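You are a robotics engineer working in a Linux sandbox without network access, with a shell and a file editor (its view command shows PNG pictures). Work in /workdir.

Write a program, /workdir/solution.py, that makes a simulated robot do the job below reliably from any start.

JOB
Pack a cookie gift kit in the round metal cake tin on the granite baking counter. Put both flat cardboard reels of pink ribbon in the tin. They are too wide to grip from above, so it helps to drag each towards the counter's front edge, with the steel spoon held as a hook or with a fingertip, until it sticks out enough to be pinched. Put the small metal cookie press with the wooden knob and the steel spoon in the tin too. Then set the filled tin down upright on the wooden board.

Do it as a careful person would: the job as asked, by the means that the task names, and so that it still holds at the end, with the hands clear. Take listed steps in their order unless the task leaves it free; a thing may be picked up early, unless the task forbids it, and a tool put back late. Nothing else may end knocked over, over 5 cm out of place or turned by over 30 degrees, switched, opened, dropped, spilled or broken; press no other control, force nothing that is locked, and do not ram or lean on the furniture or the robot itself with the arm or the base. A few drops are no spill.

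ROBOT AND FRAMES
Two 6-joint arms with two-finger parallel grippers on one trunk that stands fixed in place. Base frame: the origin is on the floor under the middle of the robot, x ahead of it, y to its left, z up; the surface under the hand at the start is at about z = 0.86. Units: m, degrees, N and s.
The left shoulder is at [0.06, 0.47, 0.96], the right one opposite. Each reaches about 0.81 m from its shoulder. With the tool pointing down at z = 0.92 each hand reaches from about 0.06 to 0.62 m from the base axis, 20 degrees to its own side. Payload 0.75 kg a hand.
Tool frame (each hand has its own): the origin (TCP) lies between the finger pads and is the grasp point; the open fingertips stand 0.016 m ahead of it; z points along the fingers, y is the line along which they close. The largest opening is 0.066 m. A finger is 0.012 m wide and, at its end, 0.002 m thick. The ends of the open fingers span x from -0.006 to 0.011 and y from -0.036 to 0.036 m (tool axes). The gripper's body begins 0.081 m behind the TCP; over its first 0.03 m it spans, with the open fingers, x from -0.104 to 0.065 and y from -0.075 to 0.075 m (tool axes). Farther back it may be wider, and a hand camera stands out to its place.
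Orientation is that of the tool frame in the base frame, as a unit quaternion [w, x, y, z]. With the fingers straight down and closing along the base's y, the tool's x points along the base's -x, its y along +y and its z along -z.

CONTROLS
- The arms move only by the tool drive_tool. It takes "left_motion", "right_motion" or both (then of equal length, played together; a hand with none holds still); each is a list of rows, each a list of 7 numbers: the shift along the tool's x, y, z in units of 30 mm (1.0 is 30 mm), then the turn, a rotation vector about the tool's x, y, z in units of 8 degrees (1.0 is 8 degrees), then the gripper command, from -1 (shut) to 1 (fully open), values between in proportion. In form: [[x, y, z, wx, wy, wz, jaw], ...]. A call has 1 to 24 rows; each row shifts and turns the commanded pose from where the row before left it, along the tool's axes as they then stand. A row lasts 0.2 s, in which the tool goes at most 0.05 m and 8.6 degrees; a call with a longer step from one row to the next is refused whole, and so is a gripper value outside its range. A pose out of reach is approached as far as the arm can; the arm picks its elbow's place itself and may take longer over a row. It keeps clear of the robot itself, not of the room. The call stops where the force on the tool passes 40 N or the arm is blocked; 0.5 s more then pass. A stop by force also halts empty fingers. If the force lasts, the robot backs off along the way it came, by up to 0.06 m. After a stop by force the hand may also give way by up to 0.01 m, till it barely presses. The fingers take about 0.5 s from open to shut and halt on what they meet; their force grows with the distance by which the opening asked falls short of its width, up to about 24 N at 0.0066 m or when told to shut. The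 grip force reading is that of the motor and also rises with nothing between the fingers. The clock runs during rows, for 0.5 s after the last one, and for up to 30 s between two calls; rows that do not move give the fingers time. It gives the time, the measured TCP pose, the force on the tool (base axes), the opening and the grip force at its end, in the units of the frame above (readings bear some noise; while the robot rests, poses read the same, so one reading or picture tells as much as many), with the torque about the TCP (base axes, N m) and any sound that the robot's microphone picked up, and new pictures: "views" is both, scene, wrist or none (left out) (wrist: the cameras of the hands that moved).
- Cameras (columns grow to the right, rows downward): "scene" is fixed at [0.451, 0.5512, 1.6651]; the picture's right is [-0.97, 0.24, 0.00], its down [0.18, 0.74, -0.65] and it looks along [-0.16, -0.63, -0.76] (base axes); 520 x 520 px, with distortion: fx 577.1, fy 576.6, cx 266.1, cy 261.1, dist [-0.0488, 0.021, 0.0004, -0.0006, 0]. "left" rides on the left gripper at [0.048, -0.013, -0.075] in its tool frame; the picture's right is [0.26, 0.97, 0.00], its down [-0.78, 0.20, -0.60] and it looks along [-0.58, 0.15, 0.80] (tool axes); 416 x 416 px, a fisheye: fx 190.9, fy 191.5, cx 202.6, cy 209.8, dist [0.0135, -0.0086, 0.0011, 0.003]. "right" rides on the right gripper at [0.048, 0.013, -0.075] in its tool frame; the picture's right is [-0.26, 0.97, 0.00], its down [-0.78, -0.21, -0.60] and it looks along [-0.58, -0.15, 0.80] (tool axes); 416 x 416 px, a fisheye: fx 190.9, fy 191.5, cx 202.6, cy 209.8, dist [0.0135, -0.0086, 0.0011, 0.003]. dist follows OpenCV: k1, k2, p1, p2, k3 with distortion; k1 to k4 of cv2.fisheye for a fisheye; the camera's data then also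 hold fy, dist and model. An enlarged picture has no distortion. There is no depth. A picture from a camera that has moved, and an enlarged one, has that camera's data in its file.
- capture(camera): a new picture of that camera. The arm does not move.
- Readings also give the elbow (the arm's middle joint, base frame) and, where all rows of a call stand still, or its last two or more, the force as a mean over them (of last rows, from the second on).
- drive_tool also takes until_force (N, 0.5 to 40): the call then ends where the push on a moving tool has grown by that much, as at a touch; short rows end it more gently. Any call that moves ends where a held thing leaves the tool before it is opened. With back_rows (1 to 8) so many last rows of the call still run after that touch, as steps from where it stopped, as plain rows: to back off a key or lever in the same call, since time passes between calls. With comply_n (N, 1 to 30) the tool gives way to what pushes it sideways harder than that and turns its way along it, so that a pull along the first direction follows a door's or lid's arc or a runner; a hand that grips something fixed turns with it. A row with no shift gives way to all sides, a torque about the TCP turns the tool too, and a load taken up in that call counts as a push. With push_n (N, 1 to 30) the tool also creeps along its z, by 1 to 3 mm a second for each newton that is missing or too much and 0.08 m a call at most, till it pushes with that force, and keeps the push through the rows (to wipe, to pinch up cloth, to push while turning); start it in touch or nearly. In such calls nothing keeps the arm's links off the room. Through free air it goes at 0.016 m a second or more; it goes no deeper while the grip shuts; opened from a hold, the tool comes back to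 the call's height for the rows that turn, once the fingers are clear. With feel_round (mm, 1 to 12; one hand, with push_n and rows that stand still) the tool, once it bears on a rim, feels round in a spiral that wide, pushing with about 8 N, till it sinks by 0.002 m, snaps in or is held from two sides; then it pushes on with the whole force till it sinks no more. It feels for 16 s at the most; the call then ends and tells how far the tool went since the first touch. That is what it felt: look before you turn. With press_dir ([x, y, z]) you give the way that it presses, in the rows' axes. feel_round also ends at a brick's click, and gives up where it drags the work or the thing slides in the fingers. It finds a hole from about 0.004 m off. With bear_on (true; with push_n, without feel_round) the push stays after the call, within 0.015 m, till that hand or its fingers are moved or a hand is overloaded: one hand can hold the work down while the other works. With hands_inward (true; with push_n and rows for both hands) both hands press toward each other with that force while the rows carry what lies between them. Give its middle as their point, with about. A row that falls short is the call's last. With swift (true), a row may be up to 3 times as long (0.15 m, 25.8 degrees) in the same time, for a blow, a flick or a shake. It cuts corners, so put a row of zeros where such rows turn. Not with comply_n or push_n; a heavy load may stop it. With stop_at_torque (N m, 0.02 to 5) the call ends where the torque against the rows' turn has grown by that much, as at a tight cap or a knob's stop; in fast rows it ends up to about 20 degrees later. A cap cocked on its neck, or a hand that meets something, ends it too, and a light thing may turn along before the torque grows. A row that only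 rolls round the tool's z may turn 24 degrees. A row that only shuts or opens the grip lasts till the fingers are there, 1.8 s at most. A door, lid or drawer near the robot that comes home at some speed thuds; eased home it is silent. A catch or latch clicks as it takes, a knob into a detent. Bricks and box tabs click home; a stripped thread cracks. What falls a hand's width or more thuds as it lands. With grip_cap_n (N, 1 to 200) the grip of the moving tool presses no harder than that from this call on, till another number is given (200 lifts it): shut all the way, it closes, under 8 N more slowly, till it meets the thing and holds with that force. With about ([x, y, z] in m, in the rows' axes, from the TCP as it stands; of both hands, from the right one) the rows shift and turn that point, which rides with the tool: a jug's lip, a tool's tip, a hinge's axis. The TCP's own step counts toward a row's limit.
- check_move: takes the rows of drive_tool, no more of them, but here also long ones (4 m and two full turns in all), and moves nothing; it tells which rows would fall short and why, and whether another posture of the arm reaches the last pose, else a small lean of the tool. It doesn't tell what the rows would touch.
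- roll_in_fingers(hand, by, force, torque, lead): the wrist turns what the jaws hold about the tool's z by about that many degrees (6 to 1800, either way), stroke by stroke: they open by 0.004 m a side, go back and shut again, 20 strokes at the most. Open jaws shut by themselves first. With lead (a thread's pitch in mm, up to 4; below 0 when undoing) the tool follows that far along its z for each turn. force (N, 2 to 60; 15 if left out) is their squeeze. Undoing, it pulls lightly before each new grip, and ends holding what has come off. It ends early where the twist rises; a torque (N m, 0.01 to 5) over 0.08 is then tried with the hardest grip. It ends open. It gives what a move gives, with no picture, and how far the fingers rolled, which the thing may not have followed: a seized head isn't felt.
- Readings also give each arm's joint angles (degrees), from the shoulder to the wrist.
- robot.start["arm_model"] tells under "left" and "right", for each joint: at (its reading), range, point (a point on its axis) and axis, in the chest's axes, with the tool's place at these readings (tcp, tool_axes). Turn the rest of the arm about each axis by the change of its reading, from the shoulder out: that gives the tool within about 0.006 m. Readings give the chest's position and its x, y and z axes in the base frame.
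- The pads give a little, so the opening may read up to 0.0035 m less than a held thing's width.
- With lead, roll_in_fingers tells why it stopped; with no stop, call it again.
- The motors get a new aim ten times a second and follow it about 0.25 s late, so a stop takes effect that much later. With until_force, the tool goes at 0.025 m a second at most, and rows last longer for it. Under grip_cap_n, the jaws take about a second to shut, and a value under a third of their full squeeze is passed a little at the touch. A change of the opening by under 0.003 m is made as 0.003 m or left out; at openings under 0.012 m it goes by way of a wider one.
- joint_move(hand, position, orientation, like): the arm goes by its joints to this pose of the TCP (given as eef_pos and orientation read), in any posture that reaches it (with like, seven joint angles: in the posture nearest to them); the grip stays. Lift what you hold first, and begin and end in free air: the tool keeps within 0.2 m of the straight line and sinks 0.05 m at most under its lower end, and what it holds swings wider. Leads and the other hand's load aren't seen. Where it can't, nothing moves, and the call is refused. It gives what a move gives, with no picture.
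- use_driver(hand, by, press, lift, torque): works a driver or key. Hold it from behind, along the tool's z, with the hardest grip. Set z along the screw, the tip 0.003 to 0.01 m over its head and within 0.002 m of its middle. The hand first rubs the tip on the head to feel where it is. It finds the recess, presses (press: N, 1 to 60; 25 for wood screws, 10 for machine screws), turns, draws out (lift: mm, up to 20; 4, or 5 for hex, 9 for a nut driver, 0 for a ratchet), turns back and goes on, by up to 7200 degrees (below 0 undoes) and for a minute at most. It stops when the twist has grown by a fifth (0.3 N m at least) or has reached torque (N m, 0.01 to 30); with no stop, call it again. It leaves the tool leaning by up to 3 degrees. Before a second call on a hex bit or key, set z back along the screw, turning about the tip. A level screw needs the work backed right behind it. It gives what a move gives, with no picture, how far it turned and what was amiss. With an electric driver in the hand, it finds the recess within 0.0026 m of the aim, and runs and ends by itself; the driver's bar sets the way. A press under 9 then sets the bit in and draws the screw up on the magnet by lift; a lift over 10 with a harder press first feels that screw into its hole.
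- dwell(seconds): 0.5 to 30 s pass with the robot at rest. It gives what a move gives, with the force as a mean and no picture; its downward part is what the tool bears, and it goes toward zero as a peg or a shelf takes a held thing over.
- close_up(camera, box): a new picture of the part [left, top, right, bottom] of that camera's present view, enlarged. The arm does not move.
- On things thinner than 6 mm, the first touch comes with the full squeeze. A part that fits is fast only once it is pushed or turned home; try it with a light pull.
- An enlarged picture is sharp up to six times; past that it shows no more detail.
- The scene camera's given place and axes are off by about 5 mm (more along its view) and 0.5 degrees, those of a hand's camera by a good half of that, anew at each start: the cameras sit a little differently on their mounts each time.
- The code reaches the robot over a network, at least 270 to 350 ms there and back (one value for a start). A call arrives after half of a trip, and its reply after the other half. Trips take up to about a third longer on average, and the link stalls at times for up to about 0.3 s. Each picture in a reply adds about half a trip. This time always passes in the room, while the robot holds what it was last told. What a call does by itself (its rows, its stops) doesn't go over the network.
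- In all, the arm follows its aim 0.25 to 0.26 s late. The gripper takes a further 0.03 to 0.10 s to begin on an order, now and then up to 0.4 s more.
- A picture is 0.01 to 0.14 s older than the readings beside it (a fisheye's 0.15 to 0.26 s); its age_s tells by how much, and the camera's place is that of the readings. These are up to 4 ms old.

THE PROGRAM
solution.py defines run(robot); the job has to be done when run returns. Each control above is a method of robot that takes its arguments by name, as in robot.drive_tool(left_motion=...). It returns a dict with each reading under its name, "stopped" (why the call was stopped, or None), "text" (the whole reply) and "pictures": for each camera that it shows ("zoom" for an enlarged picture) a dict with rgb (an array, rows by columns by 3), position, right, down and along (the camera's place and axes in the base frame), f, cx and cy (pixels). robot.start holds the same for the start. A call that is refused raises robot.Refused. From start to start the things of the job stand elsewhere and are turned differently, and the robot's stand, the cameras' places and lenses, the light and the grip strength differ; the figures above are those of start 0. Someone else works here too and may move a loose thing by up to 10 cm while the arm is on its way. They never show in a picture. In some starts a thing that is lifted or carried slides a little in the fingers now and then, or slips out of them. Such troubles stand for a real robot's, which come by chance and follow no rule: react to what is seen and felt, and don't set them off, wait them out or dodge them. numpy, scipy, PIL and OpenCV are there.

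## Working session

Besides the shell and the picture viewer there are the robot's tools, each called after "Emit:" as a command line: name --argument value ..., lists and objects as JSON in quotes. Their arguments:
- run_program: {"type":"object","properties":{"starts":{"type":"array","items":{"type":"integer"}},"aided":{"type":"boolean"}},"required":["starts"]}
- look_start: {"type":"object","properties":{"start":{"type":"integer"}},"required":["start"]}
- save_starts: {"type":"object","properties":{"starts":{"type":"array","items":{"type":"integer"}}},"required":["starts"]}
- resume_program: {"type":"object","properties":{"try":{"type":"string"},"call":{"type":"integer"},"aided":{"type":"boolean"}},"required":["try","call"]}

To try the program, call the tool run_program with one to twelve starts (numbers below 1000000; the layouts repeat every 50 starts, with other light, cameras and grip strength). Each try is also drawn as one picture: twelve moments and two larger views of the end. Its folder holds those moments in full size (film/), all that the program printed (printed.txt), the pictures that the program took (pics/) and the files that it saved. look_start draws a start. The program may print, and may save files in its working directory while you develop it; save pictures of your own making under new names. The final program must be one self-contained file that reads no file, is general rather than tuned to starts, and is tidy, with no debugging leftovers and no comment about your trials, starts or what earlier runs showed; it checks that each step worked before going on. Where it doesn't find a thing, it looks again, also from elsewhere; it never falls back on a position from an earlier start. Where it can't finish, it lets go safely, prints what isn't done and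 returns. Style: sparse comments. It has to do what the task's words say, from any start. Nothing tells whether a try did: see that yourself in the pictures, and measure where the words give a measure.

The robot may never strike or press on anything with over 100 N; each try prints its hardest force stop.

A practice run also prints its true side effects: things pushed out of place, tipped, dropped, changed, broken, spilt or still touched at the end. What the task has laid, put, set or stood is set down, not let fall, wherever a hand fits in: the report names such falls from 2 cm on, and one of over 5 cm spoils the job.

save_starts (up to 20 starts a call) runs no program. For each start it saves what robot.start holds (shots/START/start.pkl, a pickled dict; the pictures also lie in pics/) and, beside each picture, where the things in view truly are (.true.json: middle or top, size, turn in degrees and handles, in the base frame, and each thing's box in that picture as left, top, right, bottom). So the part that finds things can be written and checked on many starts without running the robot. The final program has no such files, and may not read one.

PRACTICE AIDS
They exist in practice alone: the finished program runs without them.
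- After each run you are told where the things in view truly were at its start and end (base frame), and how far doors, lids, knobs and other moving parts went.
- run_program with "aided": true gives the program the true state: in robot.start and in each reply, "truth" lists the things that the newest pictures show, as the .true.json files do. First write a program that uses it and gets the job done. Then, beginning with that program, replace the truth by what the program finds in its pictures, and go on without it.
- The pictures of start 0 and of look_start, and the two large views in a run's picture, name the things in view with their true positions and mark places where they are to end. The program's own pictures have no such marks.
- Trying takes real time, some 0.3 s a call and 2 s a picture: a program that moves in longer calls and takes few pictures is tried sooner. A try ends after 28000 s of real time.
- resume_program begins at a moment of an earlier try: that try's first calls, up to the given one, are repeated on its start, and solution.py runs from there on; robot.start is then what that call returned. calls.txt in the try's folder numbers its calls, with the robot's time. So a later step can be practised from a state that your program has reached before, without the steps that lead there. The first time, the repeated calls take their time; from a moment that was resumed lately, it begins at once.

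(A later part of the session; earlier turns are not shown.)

```bash
cd /workdir && cat src/15_find.py src/17_room.py
```

```text
# ---------------------------------------------------------------- finding things

class Thing:
    """Where a thing was seen. `sure` grows with the quality of the sighting."""

    def __init__(self, xy, sure=1.0, yaw=0.0):
        self.xy, self.sure, self.yaw = np.array(xy[:2], float), float(sure), float(yaw)


def work_area(step):
    return Grid(0.14, 0.70, -0.48, 0.36, step)


def hues(rgb):
    """Warmth (red over blue) and redness (red over green)."""
    r, g, b = np.moveaxis(np.maximum(rgb, 0) + 8, -1, 0)
    return (r - b) / (r + b), (r - g) / (r + g)


def is_wood(rgb):
    warmth, redness = hues(rgb)
    return (warmth > 0.17) & (warmth < 0.62) & (redness < 0.5 * warmth)


def is_card(rgb):
    """Tan, which the cameras wash out where it is bright."""
    warmth, redness = hues(rgb)
    least = np.interp(rgb[..., 0], (130, 180), (0.17, 0.10))
    return (warmth > least) & (warmth < 0.62) & (redness > 0.2 * warmth) & (redness < 0.75 * warmth)


def vividness(rgb):
    return np.clip((np.ptp(rgb, axis=-1) - 40) / 30, 0, 1).astype(np.float32)


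def behind_tin(view, points, foot):
    """Which points are hidden by a tin whose foot has this middle."""
    hidden = np.zeros(points.shape[:-1], bool)
    for z in foot[2] + np.linspace(0, TIN_H, 5):
        sight = view.p + (points - view.p) * (view.p[2] - z) / (view.p[2] - points[..., 2:])
        hidden |= np.linalg.norm((sight - foot)[..., :2], axis=-1) < TIN_R + 0.004
    return hidden


def ring_mean(image, inner, outer, step):
    n = int(outer / step) + 1
    r = np.hypot(*np.mgrid[-n:n + 1, -n:n + 1]) * step
    kernel = ((r >= inner) & (r <= outer)).astype(np.float32)
    return cv2.filter2D(image.astype(np.float32), -1, kernel / kernel.sum(), borderType=cv2.BORDER_CONSTANT)


def peaks(score, grid, least, spacing):
    score, found = score.copy(), []
    while score.max() > least and len(found) < 5:
        i, j = np.unravel_index(score.argmax(), score.shape)
        found.append(Thing(grid.place([i, j]), score[i, j]))
        cv2.circle(score, (int(j), int(i)), int(spacing / grid.step), 0, -1)
    return found


def sharpness(view, point):
    """Up to 1 for a thing seen from close by and from above."""
    d = view.p - point
    return float(np.clip(view.f[0] * d[2] / (d @ d) * 1e-3, 0, 1.2) / 1.2)


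OFFSETS = np.arange(-16, 16.1, 0.5) * 1e-3
AROUND = heading(np.arange(0, 360, 1.0))


def ring_colours(view, xy, radius, z):
    """Colours round a level circle: one row for each degree, one column for each radial offset."""
    rgb, _, seen = view.colours(at(xy, z) + AROUND[:, None] * np.maximum(radius + OFFSETS, 0)[:, None])
    return rgb, seen[:, 20:45].all(1)


def ring_shift(inside, use, slack):
    """The shift of a circle that lays it where `inside` falls most steeply outward, and that fall."""
    smooth = cv2.GaussianBlur(inside.astype(np.float32), (0, 0), 2.0, sigmaY=1.0)
    fall = (np.roll(smooth, 3, 1) - np.roll(smooth, -3, 1))[::3][use[::3]]
    shifts = np.array(list(itertools.product(OFFSETS[18:-18], OFFSETS[18:-18], [-slack, 0, slack])))
    r = shifts[:, :2] @ AROUND[::3][use[::3], :2].T + shifts[:, 2:]
    score = fall[np.arange(len(fall)), np.rint((r - OFFSETS[0]) / 0.0005).astype(int)].mean(1)
    best = score > score.max() - 0.03 * abs(score.max()) - 1e-6
    return shifts[best, :2].mean(0), score.max()


def fit_tan_disc(view, thing, radius, z, far_side_only=False):
    for _ in range(2):
        rgb, use = ring_colours(view, thing.xy, radius, z)
        if far_side_only:
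            use &= AROUND @ (view.p - at(thing.xy, z)) < 0.15 * (view.p[2] - z)
        if use.mean() < 0.35:
            return None
        yellow = rgb[..., 1] - rgb[..., 2]
        typical = max(np.median(yellow[use, 16:26]), 10)
        inside = np.clip(yellow[:, 16:26].mean(1, keepdims=True), 0.45 * typical, typical)
        shift, fall = ring_shift(np.clip(yellow / inside, 0, 1), use, 0.0007)
        thing = Thing(thing.xy + shift)
    thing.sure = fall * np.sqrt(use.mean()) * sharpness(view, at(thing.xy, z))
    return thing if fall > 0.2 else None


def find_reels(view, level):
    grid = work_area(0.002)
    rgb, _, detail = view.plan_view(grid, TOP + REEL_H + 0.003)
    seen = detail > 0.15
    card = seen & is_card(blur(rgb, 0.8))
    bright = card * np.clip((rgb[..., 1] - rgb[..., 2]) / 40, 0, 1)
    score = ring_mean((card + bright) / 2 - (seen & ~card), 0, REEL_R - 0.003, grid.step)
    score -= 1.2 * ring_mean(bright, REEL_R + 0.004, REEL_R + 0.012, grid.step)
    reels = [fit_tan_disc(view, reel, REEL_R, level(reel.xy) + REEL_H) for reel in peaks(score, grid, 0.25, 0.055)]
    return [reel for reel in reels if reel]


def find_press(view, level):
    grid = Grid(0.16, 0.66, -0.38, 0.32, 0.0015)
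    rgb, _, detail = view.plan_view(grid, TOP + PRESS_H + 0.003)
    rgb = blur(rgb, 0.8)
    warmth, redness = hues(rgb)
    tan = (detail > 0.25) & is_card(rgb) & (rgb[..., 0] > 80)
    score = ring_mean(tan & (warmth > 0.18) & (redness < 0.55 * warmth), 0, KNOB_R - 0.002, grid.step)
    score -= 1.5 * ring_mean(tan, KNOB_R + 0.003, 0.026, grid.step) + ring_mean(detail < 0.25, 0, 0.02, grid.step)
    score -= np.maximum(ring_mean(tan, 0.022, 0.04, grid.step) - 0.12, 0)
    knobs = [fit_tan_disc(view, knob, KNOB_R, level(knob.xy) + PRESS_H, True) for knob in peaks(score, grid, 0.5, 0.04)]
    return [knob for knob in knobs if knob]


def find_held_reel(view, hand):
    """The middle of a pinched reel in tool axes, from the angle that its ribbon spans."""
    rgb = blur(view.rgb * view.balance, 0.7)
    warmth, redness = hues(rgb)
    pink = (redness > 0.25) & (redness > 0.9 * warmth) & (rgb[..., 0] - rgb[..., 1] > 18)
    pink = cv2.morphologyEx(pink.astype(np.uint8), cv2.MORPH_OPEN, np.ones((1, 7)))
    labels = cv2.connectedComponents(cv2.dilate(pink, np.ones((25, 3))))[1] * pink
    sizes = np.bincount(labels.ravel(), minlength=2)[1:]
    if sizes.max() < 800:
        return None
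    rays = view.rays_local(np.argwhere(labels == 1 + sizes.argmax())[:, ::-1]) @ hand.cam_R.T
    low, high = np.percentile(np.arctan2(rays[:, 0], rays[:, 2]), [0.3, 99.7])
    way = np.array([np.sin((low + high) / 2), 0, np.cos((low + high) / 2)])
    return hand.cam_p * [1, 0, 1] + way * RIBBON_R / np.sin((high - low) / 2)


def round_tin(view, foot):
    """Along the outline of a tin whose foot has this middle: how much it looks like anything but the tin."""
    outward = AROUND @ (view.p - foot) > TIN_R
    low, low_seen = ring_colours(view, foot, TIN_FOOT, foot[2])
    rim, rim_seen = ring_colours(view, foot, TIN_R, foot[2] + TIN_H)
    use = np.where(outward, low_seen, rim_seen)
    looks = []
    for rgb in (low, rim):
        grey = log_grey(rgb)
        grain = np.abs(2 * grey - np.roll(grey, 2, 0) - np.roll(grey, -2, 0))
        typical = np.percentile(grain[use, 40:], 70) if use.any() else 1
        looks.append(np.clip(grain / (typical + 1e-3), vividness(rgb), 1))
    return np.where(outward[:, None], *looks), use


def fit_tin(view, tin, ground):
    match = tin.sure
    for _ in range(2):
        foot = at(tin.xy, ground(tin.xy))
        outside, use = round_tin(view, foot)
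        if use.mean() < 0.25:
            return None
        shift, fall = ring_shift(-outside, use, 0.001)
        tin = Thing(tin.xy + shift, 3 * (match * fall - 0.05) * use.mean() * sharpness(view, foot + TIN_H * UP))
    return tin if tin.sure > 0.015 and tin.xy[0] < 0.635 else None


def find_swing(view, pivot, outward):
    """By how many degrees a tin that is held by its wall has swung round the fingers, from the line of its rim."""
    slopes = np.gradient(blur(np.sqrt(view.rgb * view.balance + 10), 0.8), axis=(1, 0))
    rim = (TIN_R - 0.001) * AROUND[::2] - (TIN_R - 0.003) * outward + RIM_OVER_TIP * UP
    fits = list(itertools.product(range(-16, 17), range(-3, 8), (-0.004, -0.001, 0.002)))
    rims = [(rim + rise * UP) @ (turn(UP, swing) @ turn(np.cross(UP, outward), tilt)).T for swing, tilt, rise in fits]
    uv = view.pixels(pivot + rims).astype(np.float32)
    way = np.roll(uv, 1, 1) - np.roll(uv, -1, 1)
    weight = np.sqrt(np.linalg.norm(way, axis=-1)) * cv2.remap(view.usable, uv, None, cv2.INTER_NEAREST)
    u, v = np.split(unit(way), 2, axis=-1)
    du, dv = (cv2.remap(slope, uv, None, cv2.INTER_LINEAR) for slope in slopes)
    across, along = (np.linalg.norm(slope, axis=-1) for slope in (du * v - dv * u, du * u + dv * v))
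    match = (np.tanh(np.maximum(across - 2 * along, 0)) * weight).sum(1) / (weight.sum(1) + 20)
    note("swing", fits[match.argmax()], round(match.max(), 2))  #DEV
    return fits[match.argmax()][0] if match.max() > 0.35 else 0


def find_tin(view, ground):
    """The tin's outline is where grain and colour end: its rim or, on the camera's side, its foot."""
    grid, rough, margin = work_area(0.002), roughness(view), 60
    levels = []
    for z in (TOP + 0.004, TOP + TIN_H + 0.004):
        rgb, uv, detail = view.plan_view(grid, z)
        grain = cv2.remap(rough, uv[..., 0], uv[..., 1], cv2.INTER_LINEAR)
        image = blur(np.maximum(grain, vividness(rgb)), 1)
        levels.append(np.pad(np.where(detail > 0.2, image, np.nan), margin, constant_values=np.nan))

    def shifted(level, by):
        i, j = margin + np.rint(by[:2] / grid.step).astype(int)
        return level[i:i + grid.shape[0], j:j + grid.shape[1]]

    toward, steps = view.p - grid.points(TOP), []
    for way in AROUND[::10]:
        foot, rim = (shifted(level, (r + 0.002) * way) - np.fmax(*(shifted(level, (r - d) * way) for d in (0.008, 0.016)))
                     for level, r in zip(levels, (TIN_FOOT, TIN_R)))
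        steps.append(np.where(toward @ way > TIN_R, foot, rim))
    granite, seen = (ring_mean(image * (detail > 0.2), 0, 0.08, grid.step) for image in (grain, 1))
    score = np.nansum(steps, 0) / (np.isfinite(steps).sum(0) + 8) - np.maximum(granite / (seen + 0.05) - 0.25, 0)
    return list(filter(None, (fit_tin(view, tin, ground) for tin in peaks(score, grid, 0.25, 0.08)[:2])))


def turned_copies(image, grid, yaws):
    """For each yaw, the image turned so that its columns follow that heading, and a map from there to places."""
    n = int(np.hypot(*image.shape[:2]))
    for yaw in yaws:
        c, s = heading(yaw)[:2]
        M = np.array([[s, c, 0], [c, -s, 0]])
        M[:, 2] = np.array(image.shape[1::-1]) / 2 - M[:, :2] @ [n / 2, n / 2]
        yield yaw, cv2.warpAffine(image, M, (n, n), flags=cv2.INTER_LINEAR | cv2.WARP_INVERSE_MAP), \
            lambda ij, M=M: grid.place((M @ [ij[1], ij[0], 1])[::-1])


def box_mean(image, length, width, step):
    return cv2.blur(image, (int(length / step) | 1, int(width / step) | 1), borderType=cv2.BORDER_CONSTANT)


def board_evidence(view, grid, tin_foot, least=0.12):
    """1 for wood, -1 for anything else, 0 for what is out of view."""
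    rgb, _, detail = view.plan_view(grid, TOP + BOARD_H)
    if tin_foot is not None:
        detail = detail * ~behind_tin(view, grid.points(TOP + BOARD_H), tin_foot)
    return (np.where(is_wood(blur(rgb, 0.7)), 1, -1) * (detail > least)).astype(np.float32)


def board_shows(view, board, tin_foot):
    """Whether the board lies where it was seen, as far as the tin leaves it in view; None if too little shows."""
    grid = Grid.around(board.xy, 0.17, 0.003)
    evidence = board_evidence(view, grid, tin_foot, 0.3)
    along, across, _ = np.moveaxis(np.abs((grid.points(0) - at(board.xy, 0)) @ turn(UP, board.yaw)), -1, 0)
    beyond = np.maximum(along - BOARD_L / 2, across - BOARD_W / 2)
    inside, around = evidence[beyond < -0.006], evidence[(beyond > 0.014) & (beyond < 0.04)]
    note("  board shows", (inside > 0).sum(), (inside < 0).sum(), (around > 0).sum(), (around < 0).sum())  #DEV
    wood, amiss = (inside > 0).sum(), (inside < 0).sum() + 0.4 * (around > 0).sum()
    if amiss > 40 + 0.3 * wood:
        return False
    return True if wood >= 20 else None


def find_board(view, tin_foot=None):
    """The board in full view or, given the tin's foot, with a part of it hidden by the tin."""
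    best = None
    for step in (0.005, 0.002):
        grid = Grid.around(best.xy, 0.16, step) if best else Grid(0.2, 0.75, -0.25, 0.45, step)
        evidence = board_evidence(view, grid, tin_foot)
        yaws = best.yaw + np.arange(-5, 5.1, 1) if best else np.arange(-90, 90, 6)
        best = Thing((0, 0), 0)
        for yaw, image, place in turned_copies(evidence, grid, yaws):
            score = 2.33 * box_mean(image, BOARD_L, BOARD_W, step)
            score -= 1.33 * box_mean(image, BOARD_L + 0.027, BOARD_W + 0.027, step)
            if score.max() > best.sure:
                best = Thing(place(np.argwhere(score > score.max() - 1e-3).mean(0)), score.max(), yaw)
        if best.sure < (0.75 if tin_foot is None else 0.2):
            return []
    return [best]


def find_spoon(view, edge, tin_foot, press):
    """The handle is a smooth strip, darker or lighter than the granite; the bowl a smooth patch at its narrow end."""
    best = None
    for step in (0.002, 0.001):
        grid = Grid.around(best.xy, 0.125, step) if best else Grid(0.16, 0.60, -0.36, 0.36, step)
        rgb, _, detail = view.plan_view(grid, TOP + 0.004)
        points = grid.points(TOP)
        seen = (detail > 0.3) & (points[..., 0] > edge(points[..., 1]) + 0.002)
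        seen &= ~behind_tin(view, points, tin_foot)
        if press:
            seen &= np.linalg.norm(points[..., :2] - press.xy, axis=-1) > PRESS_R
        if seen.sum() < 1000:
            return []
        grey = blur(np.sqrt(np.maximum(rgb.mean(-1), 1)), 0.0008 / step)
        grey = np.where(seen, grey, np.median(grey[seen]))
        fine = np.abs(grey - blur(grey, 0.002 / step))
        fine = np.minimum(fine / np.percentile(fine[seen], 60), 1)
        scale = np.percentile(np.abs(np.gradient(grey, axis=0))[seen], 60)
        yaws = best.yaw + np.arange(-3, 3.1, 0.75) if best else np.arange(0, 180, 2.5)
        best = Thing((0, 0), 0)

        def moved(image, length, axis=1):
            return np.roll(image, -int(round(length / step)), axis)

        for yaw, image, place in turned_copies(np.dstack([grey, fine, seen]).astype(np.float32), grid, yaws):
            g, inside = image[..., 0], (image[..., 2] > 0.99).astype(np.float32)
            beside = box_mean(g, 0.02, 0.005, step)
            left, right = moved(beside, 0.011, 0), moved(beside, -0.011, 0)
            strip = np.maximum(*(box_mean(np.tanh(d / 1.2) * inside, 0.12, 0.003, step)
                                 for d in (np.minimum(left, right) - g, g - np.maximum(left, right))))
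            smooth = (0.72 - np.minimum(np.abs(np.gradient(g, axis=1)) / scale, 1)) * inside
            flank = box_mean(smooth + 0.1 * (1 - inside), 0.12, 0.005, step)
            strip -= 2 * np.maximum(np.maximum(moved(flank, 0.012, 0), moved(flank, -0.012, 0)) - 0.05, 0)
            grip, beyond = box_mean(smooth, 0.06, 0.003, step), box_mean(smooth, 0.02, 0.004, step)
            patch = smooth + (0.72 - image[..., 1]) * inside
            bowl = np.minimum(box_mean(patch, 0.046, 0.026, step), 0.4) - box_mean(patch, 0.08, 0.07, step)
            for way in (1, -1):
                score = strip + moved(grip, -way * 0.033) - 0.5 * np.maximum(moved(beyond, -way * 0.077), 0)
                score += 1.5 * moved(bowl, way * 0.095)
                if score.max() > best.sure:
                    ij = np.unravel_index(score.argmax(), score.shape)
                    best = Thing(place(ij) + way * 0.03 * heading(yaw)[:2], score.max(), wrap(yaw + 90 - 90 * way))
                    bowl_shows = moved(bowl, way * 0.095)[ij]
        if best.sure < 0.3:
            return []
    if bowl_shows < 0.06:
        best.sure = min(best.sure, 1.4)
    return [best]


def find_spoon_in_tin(view, foot):
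    """The handle shows as two long, straight edges that run in over the rim."""
    grid, best = Grid.around(foot, 0.125), Thing(foot, 0)
    rgb, _, detail = view.plan_view(grid, foot[2] + TIN_H)
    if (detail > 0.3).mean() < 0.4:
        return []
    layers = np.dstack([blur(np.sqrt(np.maximum(rgb, 0) + 10), 0.7), detail > 0.3]).astype(np.float32)
    aside, along = np.mgrid[-60:61, -28:81] * 0.001
    rim = -np.sqrt(TIN_R ** 2 - aside ** 2)

    def pair(edge, halves):
        return np.max([np.minimum(np.roll(edge, n), np.roll(edge, -n)) for n in halves], 0)

    for yaw in range(0, 360, 2):
        frame = turn(UP, yaw)[:2, :2]
        ij = grid.index(foot[:2] + np.dstack([rim + along, aside]) @ frame.T).astype(np.float32)
        image = cv2.remap(layers, ij[..., 1], ij[..., 0], cv2.INTER_LINEAR)
        d0, d1 = np.gradient(image[..., :3], axis=(0, 1))
        across, lengthwise = np.linalg.norm(d0 + (aside / rim)[..., None] * d1, axis=-1), np.linalg.norm(d1, axis=-1)
        edge = np.tanh(np.maximum(across - 2 * lengthwise, 0) / 2) * image[..., 3]
        grain = np.minimum(lengthwise[:, :24] / 0.4, 1).mean(1)
        smooth = pair(grain, [10]) - np.convolve(grain, np.ones(5) / 5, "same")
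        score = pair(edge[:, 30:].mean(1), range(2, 6)) + 0.6 * np.maximum(pair(edge[:, :26].mean(1), range(4, 8)), smooth)
        i = 8 + score[8:-8].argmax()
        if score[i] > best.sure:
            best = Thing(foot[:2] + frame @ [rim[i, 0] + 0.06, aside[i, 0]], score[i], yaw)
    note("  spoon in tin", round(best.sure, 2), round(best.yaw))  #DEV
    return [best] if best.sure > 0.55 else []


def find_edge(views):
    """The counter's front edge as x over y: a straight, bright line where the granite's grain ends."""
    grid = Grid(0.14, 0.44, -0.42, 0.32)
    pooled, weight = np.zeros(grid.shape + (2,), np.float32), np.zeros(grid.shape, np.float32)
    for view in views:
        rgb, _, detail = view.plan_view(grid, TOP)
        g = blur(np.sqrt(np.maximum(rgb.mean(-1), 1)), 0.8)
        seen = (detail > 0.35) & (grid.points(TOP)[..., 0] < view.p[0] + 0.1)
        if seen[160:].sum() < 3000:
            continue
        rough = np.abs(g - cv2.blur(g, (13, 1)))
        rough = np.minimum(rough / np.percentile(rough[160:][seen[160:]], 65), 1)
        w = cv2.erode((detail * seen).astype(np.float32), np.ones((5, 13)))
        pooled += np.dstack([rough, np.tanh(np.gradient(g, axis=0) / 0.6)]) * w[..., None]
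        weight += w
    best = (0.3, None)
    for slope in np.arange(-0.05, 0.051, 0.004):
        shear = np.float32([[1, 0, 0], [-slope, 1, -slope * grid.origin[1] / grid.step]])
        total, count = (cv2.warpAffine(a, shear, grid.shape[::-1]).sum(1) for a in (pooled, weight))
        rough, fall = (total / (count[:, None] + 10)).T
        for i in range(16, 200):
            if count[i - 12:i + 25].min() > 40:
                score = 3 * (min(rough[i + 6:i + 25].mean(), 0.6) - max(rough[i - 12:i].mean(), 0.38))
                score += fall[i] - fall[i + 4] - 1.5 * np.abs(fall[i + 9:i + 70]).max()
                if score > best[0]:
                    best = (score, np.poly1d([slope, grid.origin[0] + i * grid.step]))
    note('edge', best)  #DEV
    return best[1]


# ---------------------------------------------------------------- obstacles

def prism(xy, top, radius=0.0, half=(0.0, 0.0), yaw=0.0, hollow=False):
    """An upright body that stands on the floor: a rounded box, or with `hollow` the tin's wall."""
    return [xy[0], xy[1], np.radians(yaw), half[0], half[1], radius, top, hollow]


class Obstacles:
    def __init__(self, prisms, clutter=None):
        self.x, self.y, yaw, self.long, self.wide, self.radius, self.top, hollow = np.array(prisms, float).T
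        self.cos, self.sin, self.hollow = np.cos(yaw), np.sin(yaw), hollow > 0
        self.clutter = clutter

    def gaps(self, points):
        dx, dy, rise = points[:, :1] - self.x, points[:, 1:2] - self.y, points[:, 2:] - self.top
        u = np.abs(dx * self.cos + dy * self.sin) - self.long
        v = np.abs(dy * self.cos - dx * self.sin) - self.wide
        flat = np.hypot(np.maximum(u, 0), np.maximum(v, 0)) + np.minimum(np.maximum(u, v), 0) - self.radius
        flat = np.where(self.hollow, np.maximum(flat, -0.003 + 0.085 * np.clip(rise, -TIN_H, 0) - flat), flat)
        gaps = (np.hypot(np.maximum(flat, 0), np.maximum(rise, 0)) + np.minimum(np.maximum(flat, rise), 0)).min(1)
        return np.minimum(gaps, self.clutter.gaps(points)) if self.clutter else gaps


class Clutter:
    """All else on the counter. Space counts as free above any line of sight that ends on bare granite."""

    def __init__(self, views, edge, known):
        self.grid = Grid(0.1, 0.8, -0.6, 0.5, 0.01)
        levels = np.arange(46) * self.grid.step
        free = np.zeros(self.grid.shape + levels.shape, bool)
        for view in views:
            rgb = view.rgb * view.balance
            grain = grain_of(rgb, 0.7) * cv2.erode(view.usable, np.ones((5, 5)))
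            bare = (grain > 0.5 * np.percentile(grain[grain > 0], 80)) & (np.abs(hues(blur(rgb, 2))[0]) < 0.12)
            bare = cv2.dilate(cv2.erode(bare.astype(np.uint8), np.ones((15, 15))), np.ones((11, 11)))
            for k, level in enumerate(levels[:15]):
                uv = view.pixels(self.grid.points(TOP + level)).astype(np.float32)
                free[..., k] |= cv2.remap(bare, uv[..., 0], uv[..., 1], cv2.INTER_NEAREST) > 0
        free[..., 0] |= free[..., 1]
        height = (~np.logical_or.accumulate(free, axis=2)).sum(2).astype(np.uint8)
        floor = self.grid.points(TOP)
        cleared = known.gaps(floor.reshape(-1, 3)).reshape(self.grid.shape) < 0.015
        cleared |= floor[..., 0] < edge(floor[..., 1]) + 0.06
        for operation, size in ((cv2.MORPH_OPEN, 5), (cv2.MORPH_CLOSE, 7)):
            height = cv2.morphologyEx(height * ~cleared, operation, np.ones((size, size)))
        self.height = height * ~cleared  #DEV
        solid = np.arange(len(levels)) < (height * ~cleared)[..., None]
        # Tall things may overhang their feet, unless a line of sight passes there.
        beside = distance_transform_edt(~solid[..., 10])
        passed = cv2.morphologyEx(free[..., 8:11].any(2).astype(np.uint8), cv2.MORPH_CLOSE, np.ones((5, 5))) > 0
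        for k, overhang in zip(range(7, 15), (6, 6, 6, 5, 4, 3, 3, 3)):
            solid[..., k] |= (beside <= overhang) & ~passed & ~cleared
        self.solid = solid  #DEV
        self.distance = (distance_transform_edt(~solid) - 0.5) * self.grid.step

    def gaps(self, points):
        return map_coordinates(self.distance, ((points - at(self.grid.origin, TOP)) / self.grid.step).T,
                               order=1, mode="nearest")
```

```bash
cd /workdir && cat src/20_arm.py src/25_hand.py
```

```text
# ---------------------------------------------------------------- arms

class Chain:
    """Forward and inverse kinematics of one arm, in the elbow-up posture."""
    JOINTS = [0, 1, 3, 4, 5, 6]

    def __init__(self, model, chest, chest_axes):
        B = np.array(chest_axes, float).T
        self.q0 = np.array(model["at"])[self.JOINTS]
        self.range = np.array(model["range"])[self.JOINTS]
        self.point = np.array(model["point"])[self.JOINTS] @ B.T + chest
        self.axis = unit(np.array(model["axis"])[self.JOINTS] @ B.T)
        self.p0 = B @ model["tcp"] + chest
        self.R0 = Rotation.from_matrix(B @ np.array(model["tool_axes"]).T).as_matrix()
        self.shoulder, self.elbow, self.wrist = self.point[1], self.point[2], self.point[4]
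        self.upper = np.linalg.norm(self.elbow - self.shoulder)
        self.fore = np.linalg.norm(self.wrist - self.elbow)
        self.to_wrist = self.R0.T @ (self.wrist - self.p0)

    def forward(self, q):
        p, R = self.p0, self.R0
        for i in range(5, -1, -1):
            T = turn(self.axis[i], q[i] - self.q0[i])
            p, R = self.point[i] + T @ (p - self.point[i]), T @ R
        return p, R

    def elbow_at(self, q):
        d = q - self.q0
        return self.shoulder + turn(self.axis[0], d[0]) @ turn(self.axis[1], d[1]) @ (self.elbow - self.shoulder)

    def inverse(self, p, R):
        a, S, E, W = self.axis, self.shoulder, self.elbow, self.wrist
        w = p + R @ self.to_wrist
        bend = (self.upper ** 2 + self.fore ** 2 - (w - S) @ (w - S)) / (2 * self.upper * self.fore)
        if abs(bend) >= 1:
            return None
        d1 = angle_about(a[0], W - S, w - S)
        now = angle_about(a[2], S - E, W - E)
        d3 = np.sign(now) * np.degrees(np.arccos(bend)) - now
        T1, T3 = turn(a[0], d1), turn(a[2], d3)
        d2 = angle_about(a[1], E + T3 @ (W - E) - S, T1.T @ (w - S))
        M = (T1 @ turn(a[1], d2) @ T3).T @ R @ self.R0.T
        now = angle_about(a[4], a[3], a[5])
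        d5 = np.sign(now) * np.degrees(np.arccos(np.clip(a[3] @ M @ a[5], -1, 1))) - now
        T5 = turn(a[4], d5)
        d4 = angle_about(a[3], T5 @ a[5], M @ a[5])
        d6 = angle_about(a[5], a[4], (turn(a[3], d4) @ T5).T @ M @ a[4])
        return wrap(self.q0 + [d1, d2, d3, d4, d5, d6])

    def margin(self, q):
        """Degrees left to the nearest joint limit, stretched or folded elbow, or straight wrist."""
        if q is None:
            return -90.0
        return float(min((q - self.range[:, 0]).min(), (self.range[:, 1] - q).min(),
                         0.65 * (q[2] - 12), 2 * (166 - q[2]), 0.6 * (q[4] - 12)))


def finger_corners(width, side):
    """The corners of one finger's sections from the tip backward, in tool axes: (section, corner, xyz)."""
    sections = [(TIP, -0.0012, 0.0082, 0.0, 0.002), (-0.005, -0.009, 0.014, 0.002, 0.014),
                (-0.045, -0.023, 0.026, 0.006, 0.027), (-0.058, -0.027, 0.031, 0.007, 0.029),
                (-0.081, -0.018, 0.024, 0.008, 0.030)]
    return np.array([[(x, side * (width / 2 + y), z) for x, y in ((x0, y0), (x1, y0), (x1, y1), (x0, y1))]
                     for z, x0, x1, y0, y1 in sections])


@functools.lru_cache(maxsize=None)
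def gripper_balls(millimetres):
    """Balls that outline the gripper at an opening: rows of x, y, z and radius in tool axes."""
    balls = []
    for side in (-1, 1):
        corners = finger_corners(millimetres / 1000, side)
        for a, b in zip(corners, corners[1:]):
            for t in np.arange(0, 1, 0.008 / (a[0, 2] - b[0, 2])):
                balls += [(*corner, 0.0) for corner in a + t * (b - a)]
    for x, y in itertools.product(np.linspace(-0.094, 0.055, 11), np.linspace(-0.065, 0.065, 10)):
        balls += [(x, y, z, 0.01) for z in ((-0.091, -0.11, -0.13) if abs(y) > 0.06 or not -0.09 < x < 0.05 else (-0.091,))]
    balls += [(0.05, y, -0.08, 0.018) for y in (-0.013, 0.013)] + [(0, 0, z, 0.05) for z in (-0.15, -0.18, -0.21)]
    return np.array(balls)


def cylinder_points(centre, axis, radius, height):
    across = np.linalg.svd([axis])[2][1:]
    ring = radius * AROUND[::max(int(0.6 / radius), 1), :2] @ across
    return np.vstack([centre + ring + h * np.asarray(axis) for h in (-height / 2, 0, height / 2)])


class Hand:
    """One arm. Poses passed in and out are true ones, in the frame of the counter's map."""
    # How far each joint trails its command while it turns up or down (degrees).
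    TRAIL = np.array([[0.12, 0.68, 0.38, 0.15, 0.05, 0.2], [-0.08, -1.25, -0.42, -0.15, -0.25, -0.1]])
    # The outline of an open finger as its camera sees it.
    OUTLINE = [((-0.0211, 0.0383, -0.04), (-0.0011, 0.0329, TIP), 14), ((-0.0011, 0.0329, TIP), (0.0082, 0.0329, TIP), 8),
               ((0.0082, 0.0349, TIP), (0.012, 0.0469, -0.005), 12)]

    def __init__(self, robot, name, counter):
        start = robot.start
        self.robot, self.name, self.counter = robot, name, counter
        self.side = 1 if name == "left" else -1
        self.chain = Chain(start["arm_model"][name], np.array(start["chest position"]), start["chest axes"])
        self.read(start)
        self.aim_p, self.aim_R = self.read_p, self.read_R
        self.jaw = 1.0
        self.rising, self.trim = np.ones(6, bool), np.zeros(6)
        self.stopped = None
        self.load = self.put_back = None
        view = View(start["pictures"][name])
        self.cam_p = np.array([0.0483, -0.0128 * self.side, -0.075])
        self.cam_R = self.read_R.T @ view.R
        self.fixes = []
        self.offsets = np.zeros(9)
        self.rest_p, self.rest_R = np.zeros(3), np.eye(3)
        self.open_views = [view]
        self.calibrate()

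    def read(self, reply):
        w, x, y, z = reply[self.name + "_orientation"]
        self.read_p = np.array(reply[self.name + "_eef_pos"], float)
        self.read_R = Rotation.from_quat([x, y, z, w]).as_matrix()
        self.q = np.array(reply[self.name + "_joint angles"], float)[Chain.JOINTS]
        self.width = reply[self.name + "_grip_width"]
        self.squeeze = reply[self.name + "_gripper_force"]
        self.force = np.array(reply[self.name + "_force"], float)

    def calibrate(self):
        """Find where the camera sits on the hand, from the outline of the open fingers."""
        view = self.open_views[0]
        grey = blur(log_grey(np.mean([v.rgb for v in self.open_views], 0)), 0.7)
        points, along, sides = [], [], []
        for side, (a, b, n) in itertools.product((-1, 1), self.OUTLINE):
            a, b = np.multiply(a, [1, side, 1]), np.multiply(b, [1, side, 1])
            points += [a + (b - a) * (k + 0.8) / (n + 0.6) for k in range(n)]
            along += [0.01 * (b - a)] * n
            sides += [side] * n
        points, along, sides = np.array(points), np.array(along), np.array(sides)

        def contrast(cam, gap):
            c = points - cam[..., None, :]
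            uv = view.pixels_local(c @ self.cam_R)
            e = unit(view.pixels_local((c + along) @ self.cam_R) - uv)
            out = gap * sides[:, None] * np.stack([e[..., 1], -e[..., 0]], -1)
            a, b = (map_coordinates(grey, np.moveaxis(u[..., ::-1], -1, 0), order=1) for u in (uv + out, uv - out))
            return np.tanh(2 * (a - b)).mean(-1) + 0.3 * (a - b).mean(-1)

        steps = np.arange(-10, 10.1, 1.25) * 1e-3
        tries = [0.0483, -0.0128 * self.side, -0.075] + np.array(list(itertools.product(steps, steps, steps)))
        best = tries[contrast(tries, 2.0).argmax()] * 1e3
        self.cam_p = 1e-3 * minimize(lambda c: -contrast(c * 1e-3, 1.2), best, method="Nelder-Mead", options={
            "xatol": 0.05, "fatol": 1e-3, "initial_simplex": best + np.vstack([np.zeros(3), np.eye(3)])}).x
        note(self.name, "camera", mm(self.cam_p), contrast(self.cam_p, 1.2))  #DEV
        if self.fixes:
            self._learn()

    def _error(self, q, offsets):
        p0, R0 = self.chain.forward(q)
        p1, R1 = self.chain.forward(q + offsets[:6])
        return p1 - p0 + offsets[6:], R1 @ R0.T

    def pose(self):
        dp, dR = self._error(self.q, self.offsets)
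        return self.read_p + dp + self.rest_p, self.rest_R @ dR @ self.read_R

    def as_read(self, p, R):
        q = self.chain.inverse(p, R)
        dp, dR = self._error(self.q if q is None else q - self.offsets[:6], self.offsets)
        return p - dp - self.rest_p, dR.T @ self.rest_R.T @ R

    def _learn(self):
        """Fit joint offsets to the camera poses found so far, and keep what is left over at the last one."""
        prior = np.array([2.0] * 6 + [0.008] * 3)
        scale = np.array([0.0015] * 3 + [0.008] * 3)
        A, b = [np.diag(1 / prior)], [np.zeros(9)]
        for q, read_p, read_R, cam_p, cam_R in self.fixes[-24:]:
            R = cam_R @ self.cam_R.T
            p = cam_p - R @ self.cam_p
            dp, dR = self._error(q, self.offsets)
            J = np.zeros((6, 9))
            for i, e in enumerate(np.eye(9) * prior * 0.01):
                dp1, dR1 = self._error(q, self.offsets + e)
                J[:, i] = np.r_[dp1 - dp, cv2.Rodrigues(dR1 @ dR.T)[0].ravel()] / e[i]
            A.append(J / scale[:, None])
            b.append((np.r_[p - read_p - dp, rotvec(R @ (dR @ read_R).T)] + J @ self.offsets) / scale)
        self.offsets = np.linalg.lstsq(np.vstack(A), np.concatenate(b), rcond=None)[0]
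        dp, dR = self._error(q, self.offsets)
        self.rest_p, self.rest_R = p - read_p - dp, R @ (dR @ read_R).T

    def _hide_fingers(self, view, cam_R):
        for side in (-1, 1):
            corners = finger_corners(self.width, side)
            for a, b in zip(corners, corners[1:]):
                for t in (0, 0.25, 0.5, 0.75):
                    piece = np.vstack([a + t * (b - a), a + (t + 0.25) * (b - a)])
                    uv = view.pixels_local((piece - self.cam_p) @ cam_R)
                    cv2.fillConvexPoly(view.usable, cv2.convexHull(np.clip(uv, -5e3, 5e3).astype(np.int32)), 0)
        if self.load is not None and np.median(np.ptp(self.load, axis=0)) < 0.14:
            uv = view.pixels_local((np.vstack([self.load + [0, y, 0] for y in (-0.008, 0.008)]) - self.cam_p) @ cam_R)
            cv2.fillConvexPoly(view.usable, cv2.convexHull(uv.astype(np.int32)), 0)
        view.usable = cv2.erode(view.usable, np.ones((5, 5)))

    def look(self):
        """A picture from the hand at rest; where it shows enough granite, it also corrects the hand's pose."""
        reply = self.drive([[0.0] * 6 + [self.jaw]] * 2, views="wrist")
        view = View(reply["pictures"].get(self.name) or self.robot.capture(camera=self.name)["pictures"][self.name])
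        p, R = self.pose()
        before = p, R  #DEV
        view.p, view.R = p + R @ self.cam_p, R @ self.cam_R
        self._hide_fingers(view, self.cam_R)
        view.located = self.counter.locate(view, 14 if len(self.fixes) > 1 else 40) or self.counter.locate(view, 55)
        view.adapt()
        if view.located:
            self.fixes.append((self.q, self.read_p, self.read_R, view.p, view.R))
            self._learn()
        p, R = self.pose()  #DEV
        note(self.name, "look", len(LOG), view.located, "pos", p.round(4), "surprise", mm(p - before[0]), deg(R @ before[1].T), "hidden", mm(p - self.read_p), deg(R @ self.read_R.T))  #DEV
        keep("look", self, view, truth=reply.get("truth"))  #DEV
        return view

    def drive(self, rows, **options):
        for i in range(0, len(rows), 24):
            reply = self.robot.drive_tool(**{self.name + "_motion": rows[i:i + 24]}, **options)
            self.read(reply)
            self.stopped = reply["stopped"]
            if self.stopped or "short" in reply["text"]:
                note(self.name, "STOPPED", self.stopped, self.force, self.width, [(k, v) for k, v in reply.items() if not k.startswith(("left_", "right_", "chest", "text", "truth", "pictures"))])  #DEV
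                self.stopped = self.stopped or "fell short"
                self.aim_p, self.aim_R = self.chain.forward(self.q + self._trail() * ("measured" not in self.stopped))
                self.trim = np.zeros(6)
                break
        return reply

    def between(self, start, end, step):
        """Poses along a straight line, rolling the way round that the last joint allows."""
        (p0, R0), (p1, R1) = start, end
        swing = np.cross(R0[:, 2], R1[:, 2])
        size = np.degrees(np.arctan2(np.linalg.norm(swing), R0[:, 2] @ R1[:, 2]))
        axis = unit(swing + 1e-12)
        roll = angle_about(R1[:, 2], turn(axis, size) @ R0[:, 0], R1[:, 0])

        def poses(n):
            return [(p0 + t * (p1 - p0), turn(axis, t * size) @ R0 @ turn(UP, t * roll)) for t in np.arange(1, n + 1) / n]

        if abs(roll) > 20:
            joints = [self.chain.inverse(*pose) for pose in [start] + poses(8)]
            if np.abs(np.diff([q[5] for q in joints if q is not None])).max(initial=0) > 180:
                roll -= np.sign(roll) * 360
        return poses(int(np.ceil(max(np.linalg.norm(p1 - p0) / step, np.hypot(size, roll) / min(7.0, 300 * step), 1))))

    def _trail(self):
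        return np.where(self.rising, *self.TRAIL)

    def rows_through(self, poses, step):
        """Rows that lead each joint by its friction."""
        rows, here, held = [], (self.read_p, self.read_R), self.q
        for pose in poses:
            there = self.as_read(np.asarray(pose[0], float), pose[1])
            for p, R in self.between(here, there, step):
                q = self.chain.inverse(p, R)
                if q is not None:
                    moving = np.abs(q - held) > 0.08
                    self.rising, held = np.where(moving, q > held, self.rising), np.where(moving, q, held)
                    p, R = self.chain.forward(q + self._trail() + self.trim)
                spin = rotvec(self.aim_R.T @ R)
                n = int(np.ceil(max(np.linalg.norm(p - self.aim_p) / 0.048, np.degrees(np.linalg.norm(spin)) / 8.4, 1)))
                shift = (p - self.aim_p) / n
                for _ in range(n):
                    rows.append([float(v) for v in (*self.aim_R.T @ shift / 0.03, *np.degrees(spin) / n / 8, self.jaw)])
                    self.aim_p, self.aim_R = self.aim_p + shift, self.aim_R @ cv2.Rodrigues(spin / n)[0]
            rows.append([0.0] * 6 + [self.jaw])
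            here = there
        return rows[:-1]

    def follow(self, poses, step=0.03, **options):
        """Drive through the poses. On a long reach friction alone can pass for a push: go on while the arm gets on."""
        stalls = 0
        for _ in range(15):
            start = self.pose()
            corners = [start[0]] + [p for p, _ in poses]
            self.drive(self.rows_through(poses, step), **options)
            p, R = self.pose()
            note(self.name, "move", np.round(poses[-1][0], 4), "err", mm(p - poses[-1][0]), deg(R @ poses[-1][1].T), "F", self.force, "w", self.width, self.squeeze)  #DEV
            if not self.stopped:
                return
            if "left the tool" in self.stopped:
                raise Trouble("the %s hand has lost its load" % self.name)
            detours = [distance(a, p) + distance(p, b) - distance(a, b) for a, b in zip(corners, corners[1:])]
            poses, step = poses[int(np.argmin(detours)):], min(step, 0.015)
            if len(poses) == 1 and distance(p, poses[0][0]) < 0.008 and degrees_between(R, poses[0][1]) < 4:
                return
            stalls += distance(p, start[0]) < 0.003 and degrees_between(R, start[1]) < 2
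            by_friction = "force" in self.stopped and self.q[2] < 70
            if options or stalls > 2 or not (by_friction or self.stopped == "fell short"):
                break
        raise Trouble("the %s arm stopped: %s" % (self.name, self.stopped))

    def touch_down(self, p, R):
        """Lower the fingertips till they rest on what is under them, at about this pose."""
        for depth in (-0.001, 0.002, 0.005, 0.008):
            self.follow([(p - depth * UP, R)], 0.006)
            if self.force[2] > 10 or self.pose()[0][2] < p[2] + 0.003:
                return

    def feel_sag(self):
        """In free air: take what the joints now trail beyond their friction as the sag to make up for."""
        aim = self.chain.inverse(self.aim_p, self.aim_R)
        if aim is not None:
            self.trim = aim - self.q - self._trail()
        if aim is None or np.abs(self.trim).max() > 2.5:
            note(self.name, "RESYNC", self.trim)  #DEV
            self.aim_p, self.aim_R = self.chain.forward(self.q + self._trail())
            self.trim = np.zeros(6)

    def reach(self, p, R, step=0.02, within=0.002, tries=3):
        """Go to a pose in free air, and work off what is left."""
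        for _ in range(tries):
            self.follow([(p, R)], step)
            self.feel_sag()
            now_p, now_R = self.pose()
            if distance(now_p, p) < within and degrees_between(now_R, R) < 700 * within:
                break

    def joints(self, p, R):
        """What the joints would read at a pose, or None out of reach."""
        q = self.chain.inverse(p - self.offsets[6:] - self.rest_p, self.rest_R.T @ R)
        return None if q is None else q - self.offsets[:6]

    def at_ease(self, p, R, spare=10):
        """Whether the arm reaches a pose with enough to spare for corrections."""
        return self.chain.margin(self.joints(p, R)) > spare

    def gap(self, obstacles, p, R, opening=None, load=None):
        """The least distance of arm, gripper and load from the obstacles; -1 out of reach."""
        q = self.joints(p, R)
        if self.chain.margin(q) < 5:
            return -1.0
        balls = gripper_balls(int(1000 * (self.width if opening is None else opening)))
        forearm = np.linspace(p + R @ self.chain.to_wrist, self.chain.elbow_at(q), 8)
        load = np.zeros((0, 3)) if load is None else load
        gaps = obstacles.gaps(np.vstack([p + balls[:, :3] @ R.T, forearm, p + load @ R.T]))
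        return float((gaps - np.r_[balls[:, 3], np.full(8, 0.05), np.zeros(len(load))]).min())

    def room(self, obstacles, poses, opening, load=None):
        gap = 1.0
        for p, R in poses:
            gap = min(gap, self.gap(obstacles, p, R, opening, load))
            if gap < -0.012:
                break
        return gap

    def route_gap(self, obstacles, poses, least):
        gap, before = 1.0, self.joints(*poses[0])
        for start, end in zip(poses, poses[1:]):
            for p, R in self.between(start, end, 0.02):
                q = self.joints(p, R)
                if self.chain.margin(q) < 1 and distance(p, poses[0][0]) < 0.025:
                    continue
                if self.chain.margin(q) < 1 or (before is not None and np.abs(q - before).max() > 40):
                    return -1.0
                before = q
                if self.chain.margin(q) > 5:
                    gap = min(gap, self.gap(obstacles, p, R, load=self.load))
                if gap < least:
                    return gap
        return gap

    def aside(self, pose, rise, back):
        """The pose raised, and drawn back toward the shoulder."""
        return pose[0] + rise * UP + back * unit(at(self.chain.shoulder - pose[0], 0)), pose[1]

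    def travel(self, obstacles, p, R, step=0.035):
        """Go to a pose through free air, by way of raised poses where the straight way is not clear."""
        start, end = self.pose(), (np.asarray(p, float), R)
        ends = [self.gap(obstacles, *pose, load=self.load) for pose in (start, end)]
        wanted = min([0.03 if self.load is None else 0.018] + [gap - 0.003 for gap in ends if gap > -1])

        ways = [[]]
        for rise, back in itertools.product((0.02, 0.045, 0.08, 0.13), (0.0, 0.05, 0.12)):
            a, b = self.aside(start, rise, back), self.aside(end, rise, back)
            ways += [[a], [b], [a, b]]
        for y, (rise, back) in itertools.product((0.12, 0.25), ((0.0, 0.0), (0.06, 0.03), (0.12, 0.08))):
            middle = np.array([0.27, y * self.side, 1.08]), DOWN
            ways.append([self.aside(start, rise, back), middle, self.aside(end, rise, back)])
        best, least = None, min(wanted, 0.004)
        for way in ways:
            gap = self.route_gap(obstacles, [start, *way, end], least)
            if gap >= least:
                best, least = way, gap + 0.002
                if gap >= wanted:
                    break
        if best is None:
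            raise Trouble("no clear way for the %s arm" % self.name)
        self.follow([*best, end], step)
        self.feel_sag()

    def set_jaws(self, opening, rows=1):
        jaws = np.linspace(self.jaw, np.clip(2 * opening / MAX_OPEN - 1, -1, 1), rows + 1)[1:]
        self.jaw = float(jaws[-1])
        for _ in range(3):
            self.drive([[0.0] * 6 + [float(jaw)] for jaw in jaws])
            if not self.stopped:
                break
            jaws = jaws[-1:]
        note(self.name, "jaws", opening, "w", self.width, self.squeeze, "pos", self.pose()[0].round(4), "F", self.force)  #DEV
```

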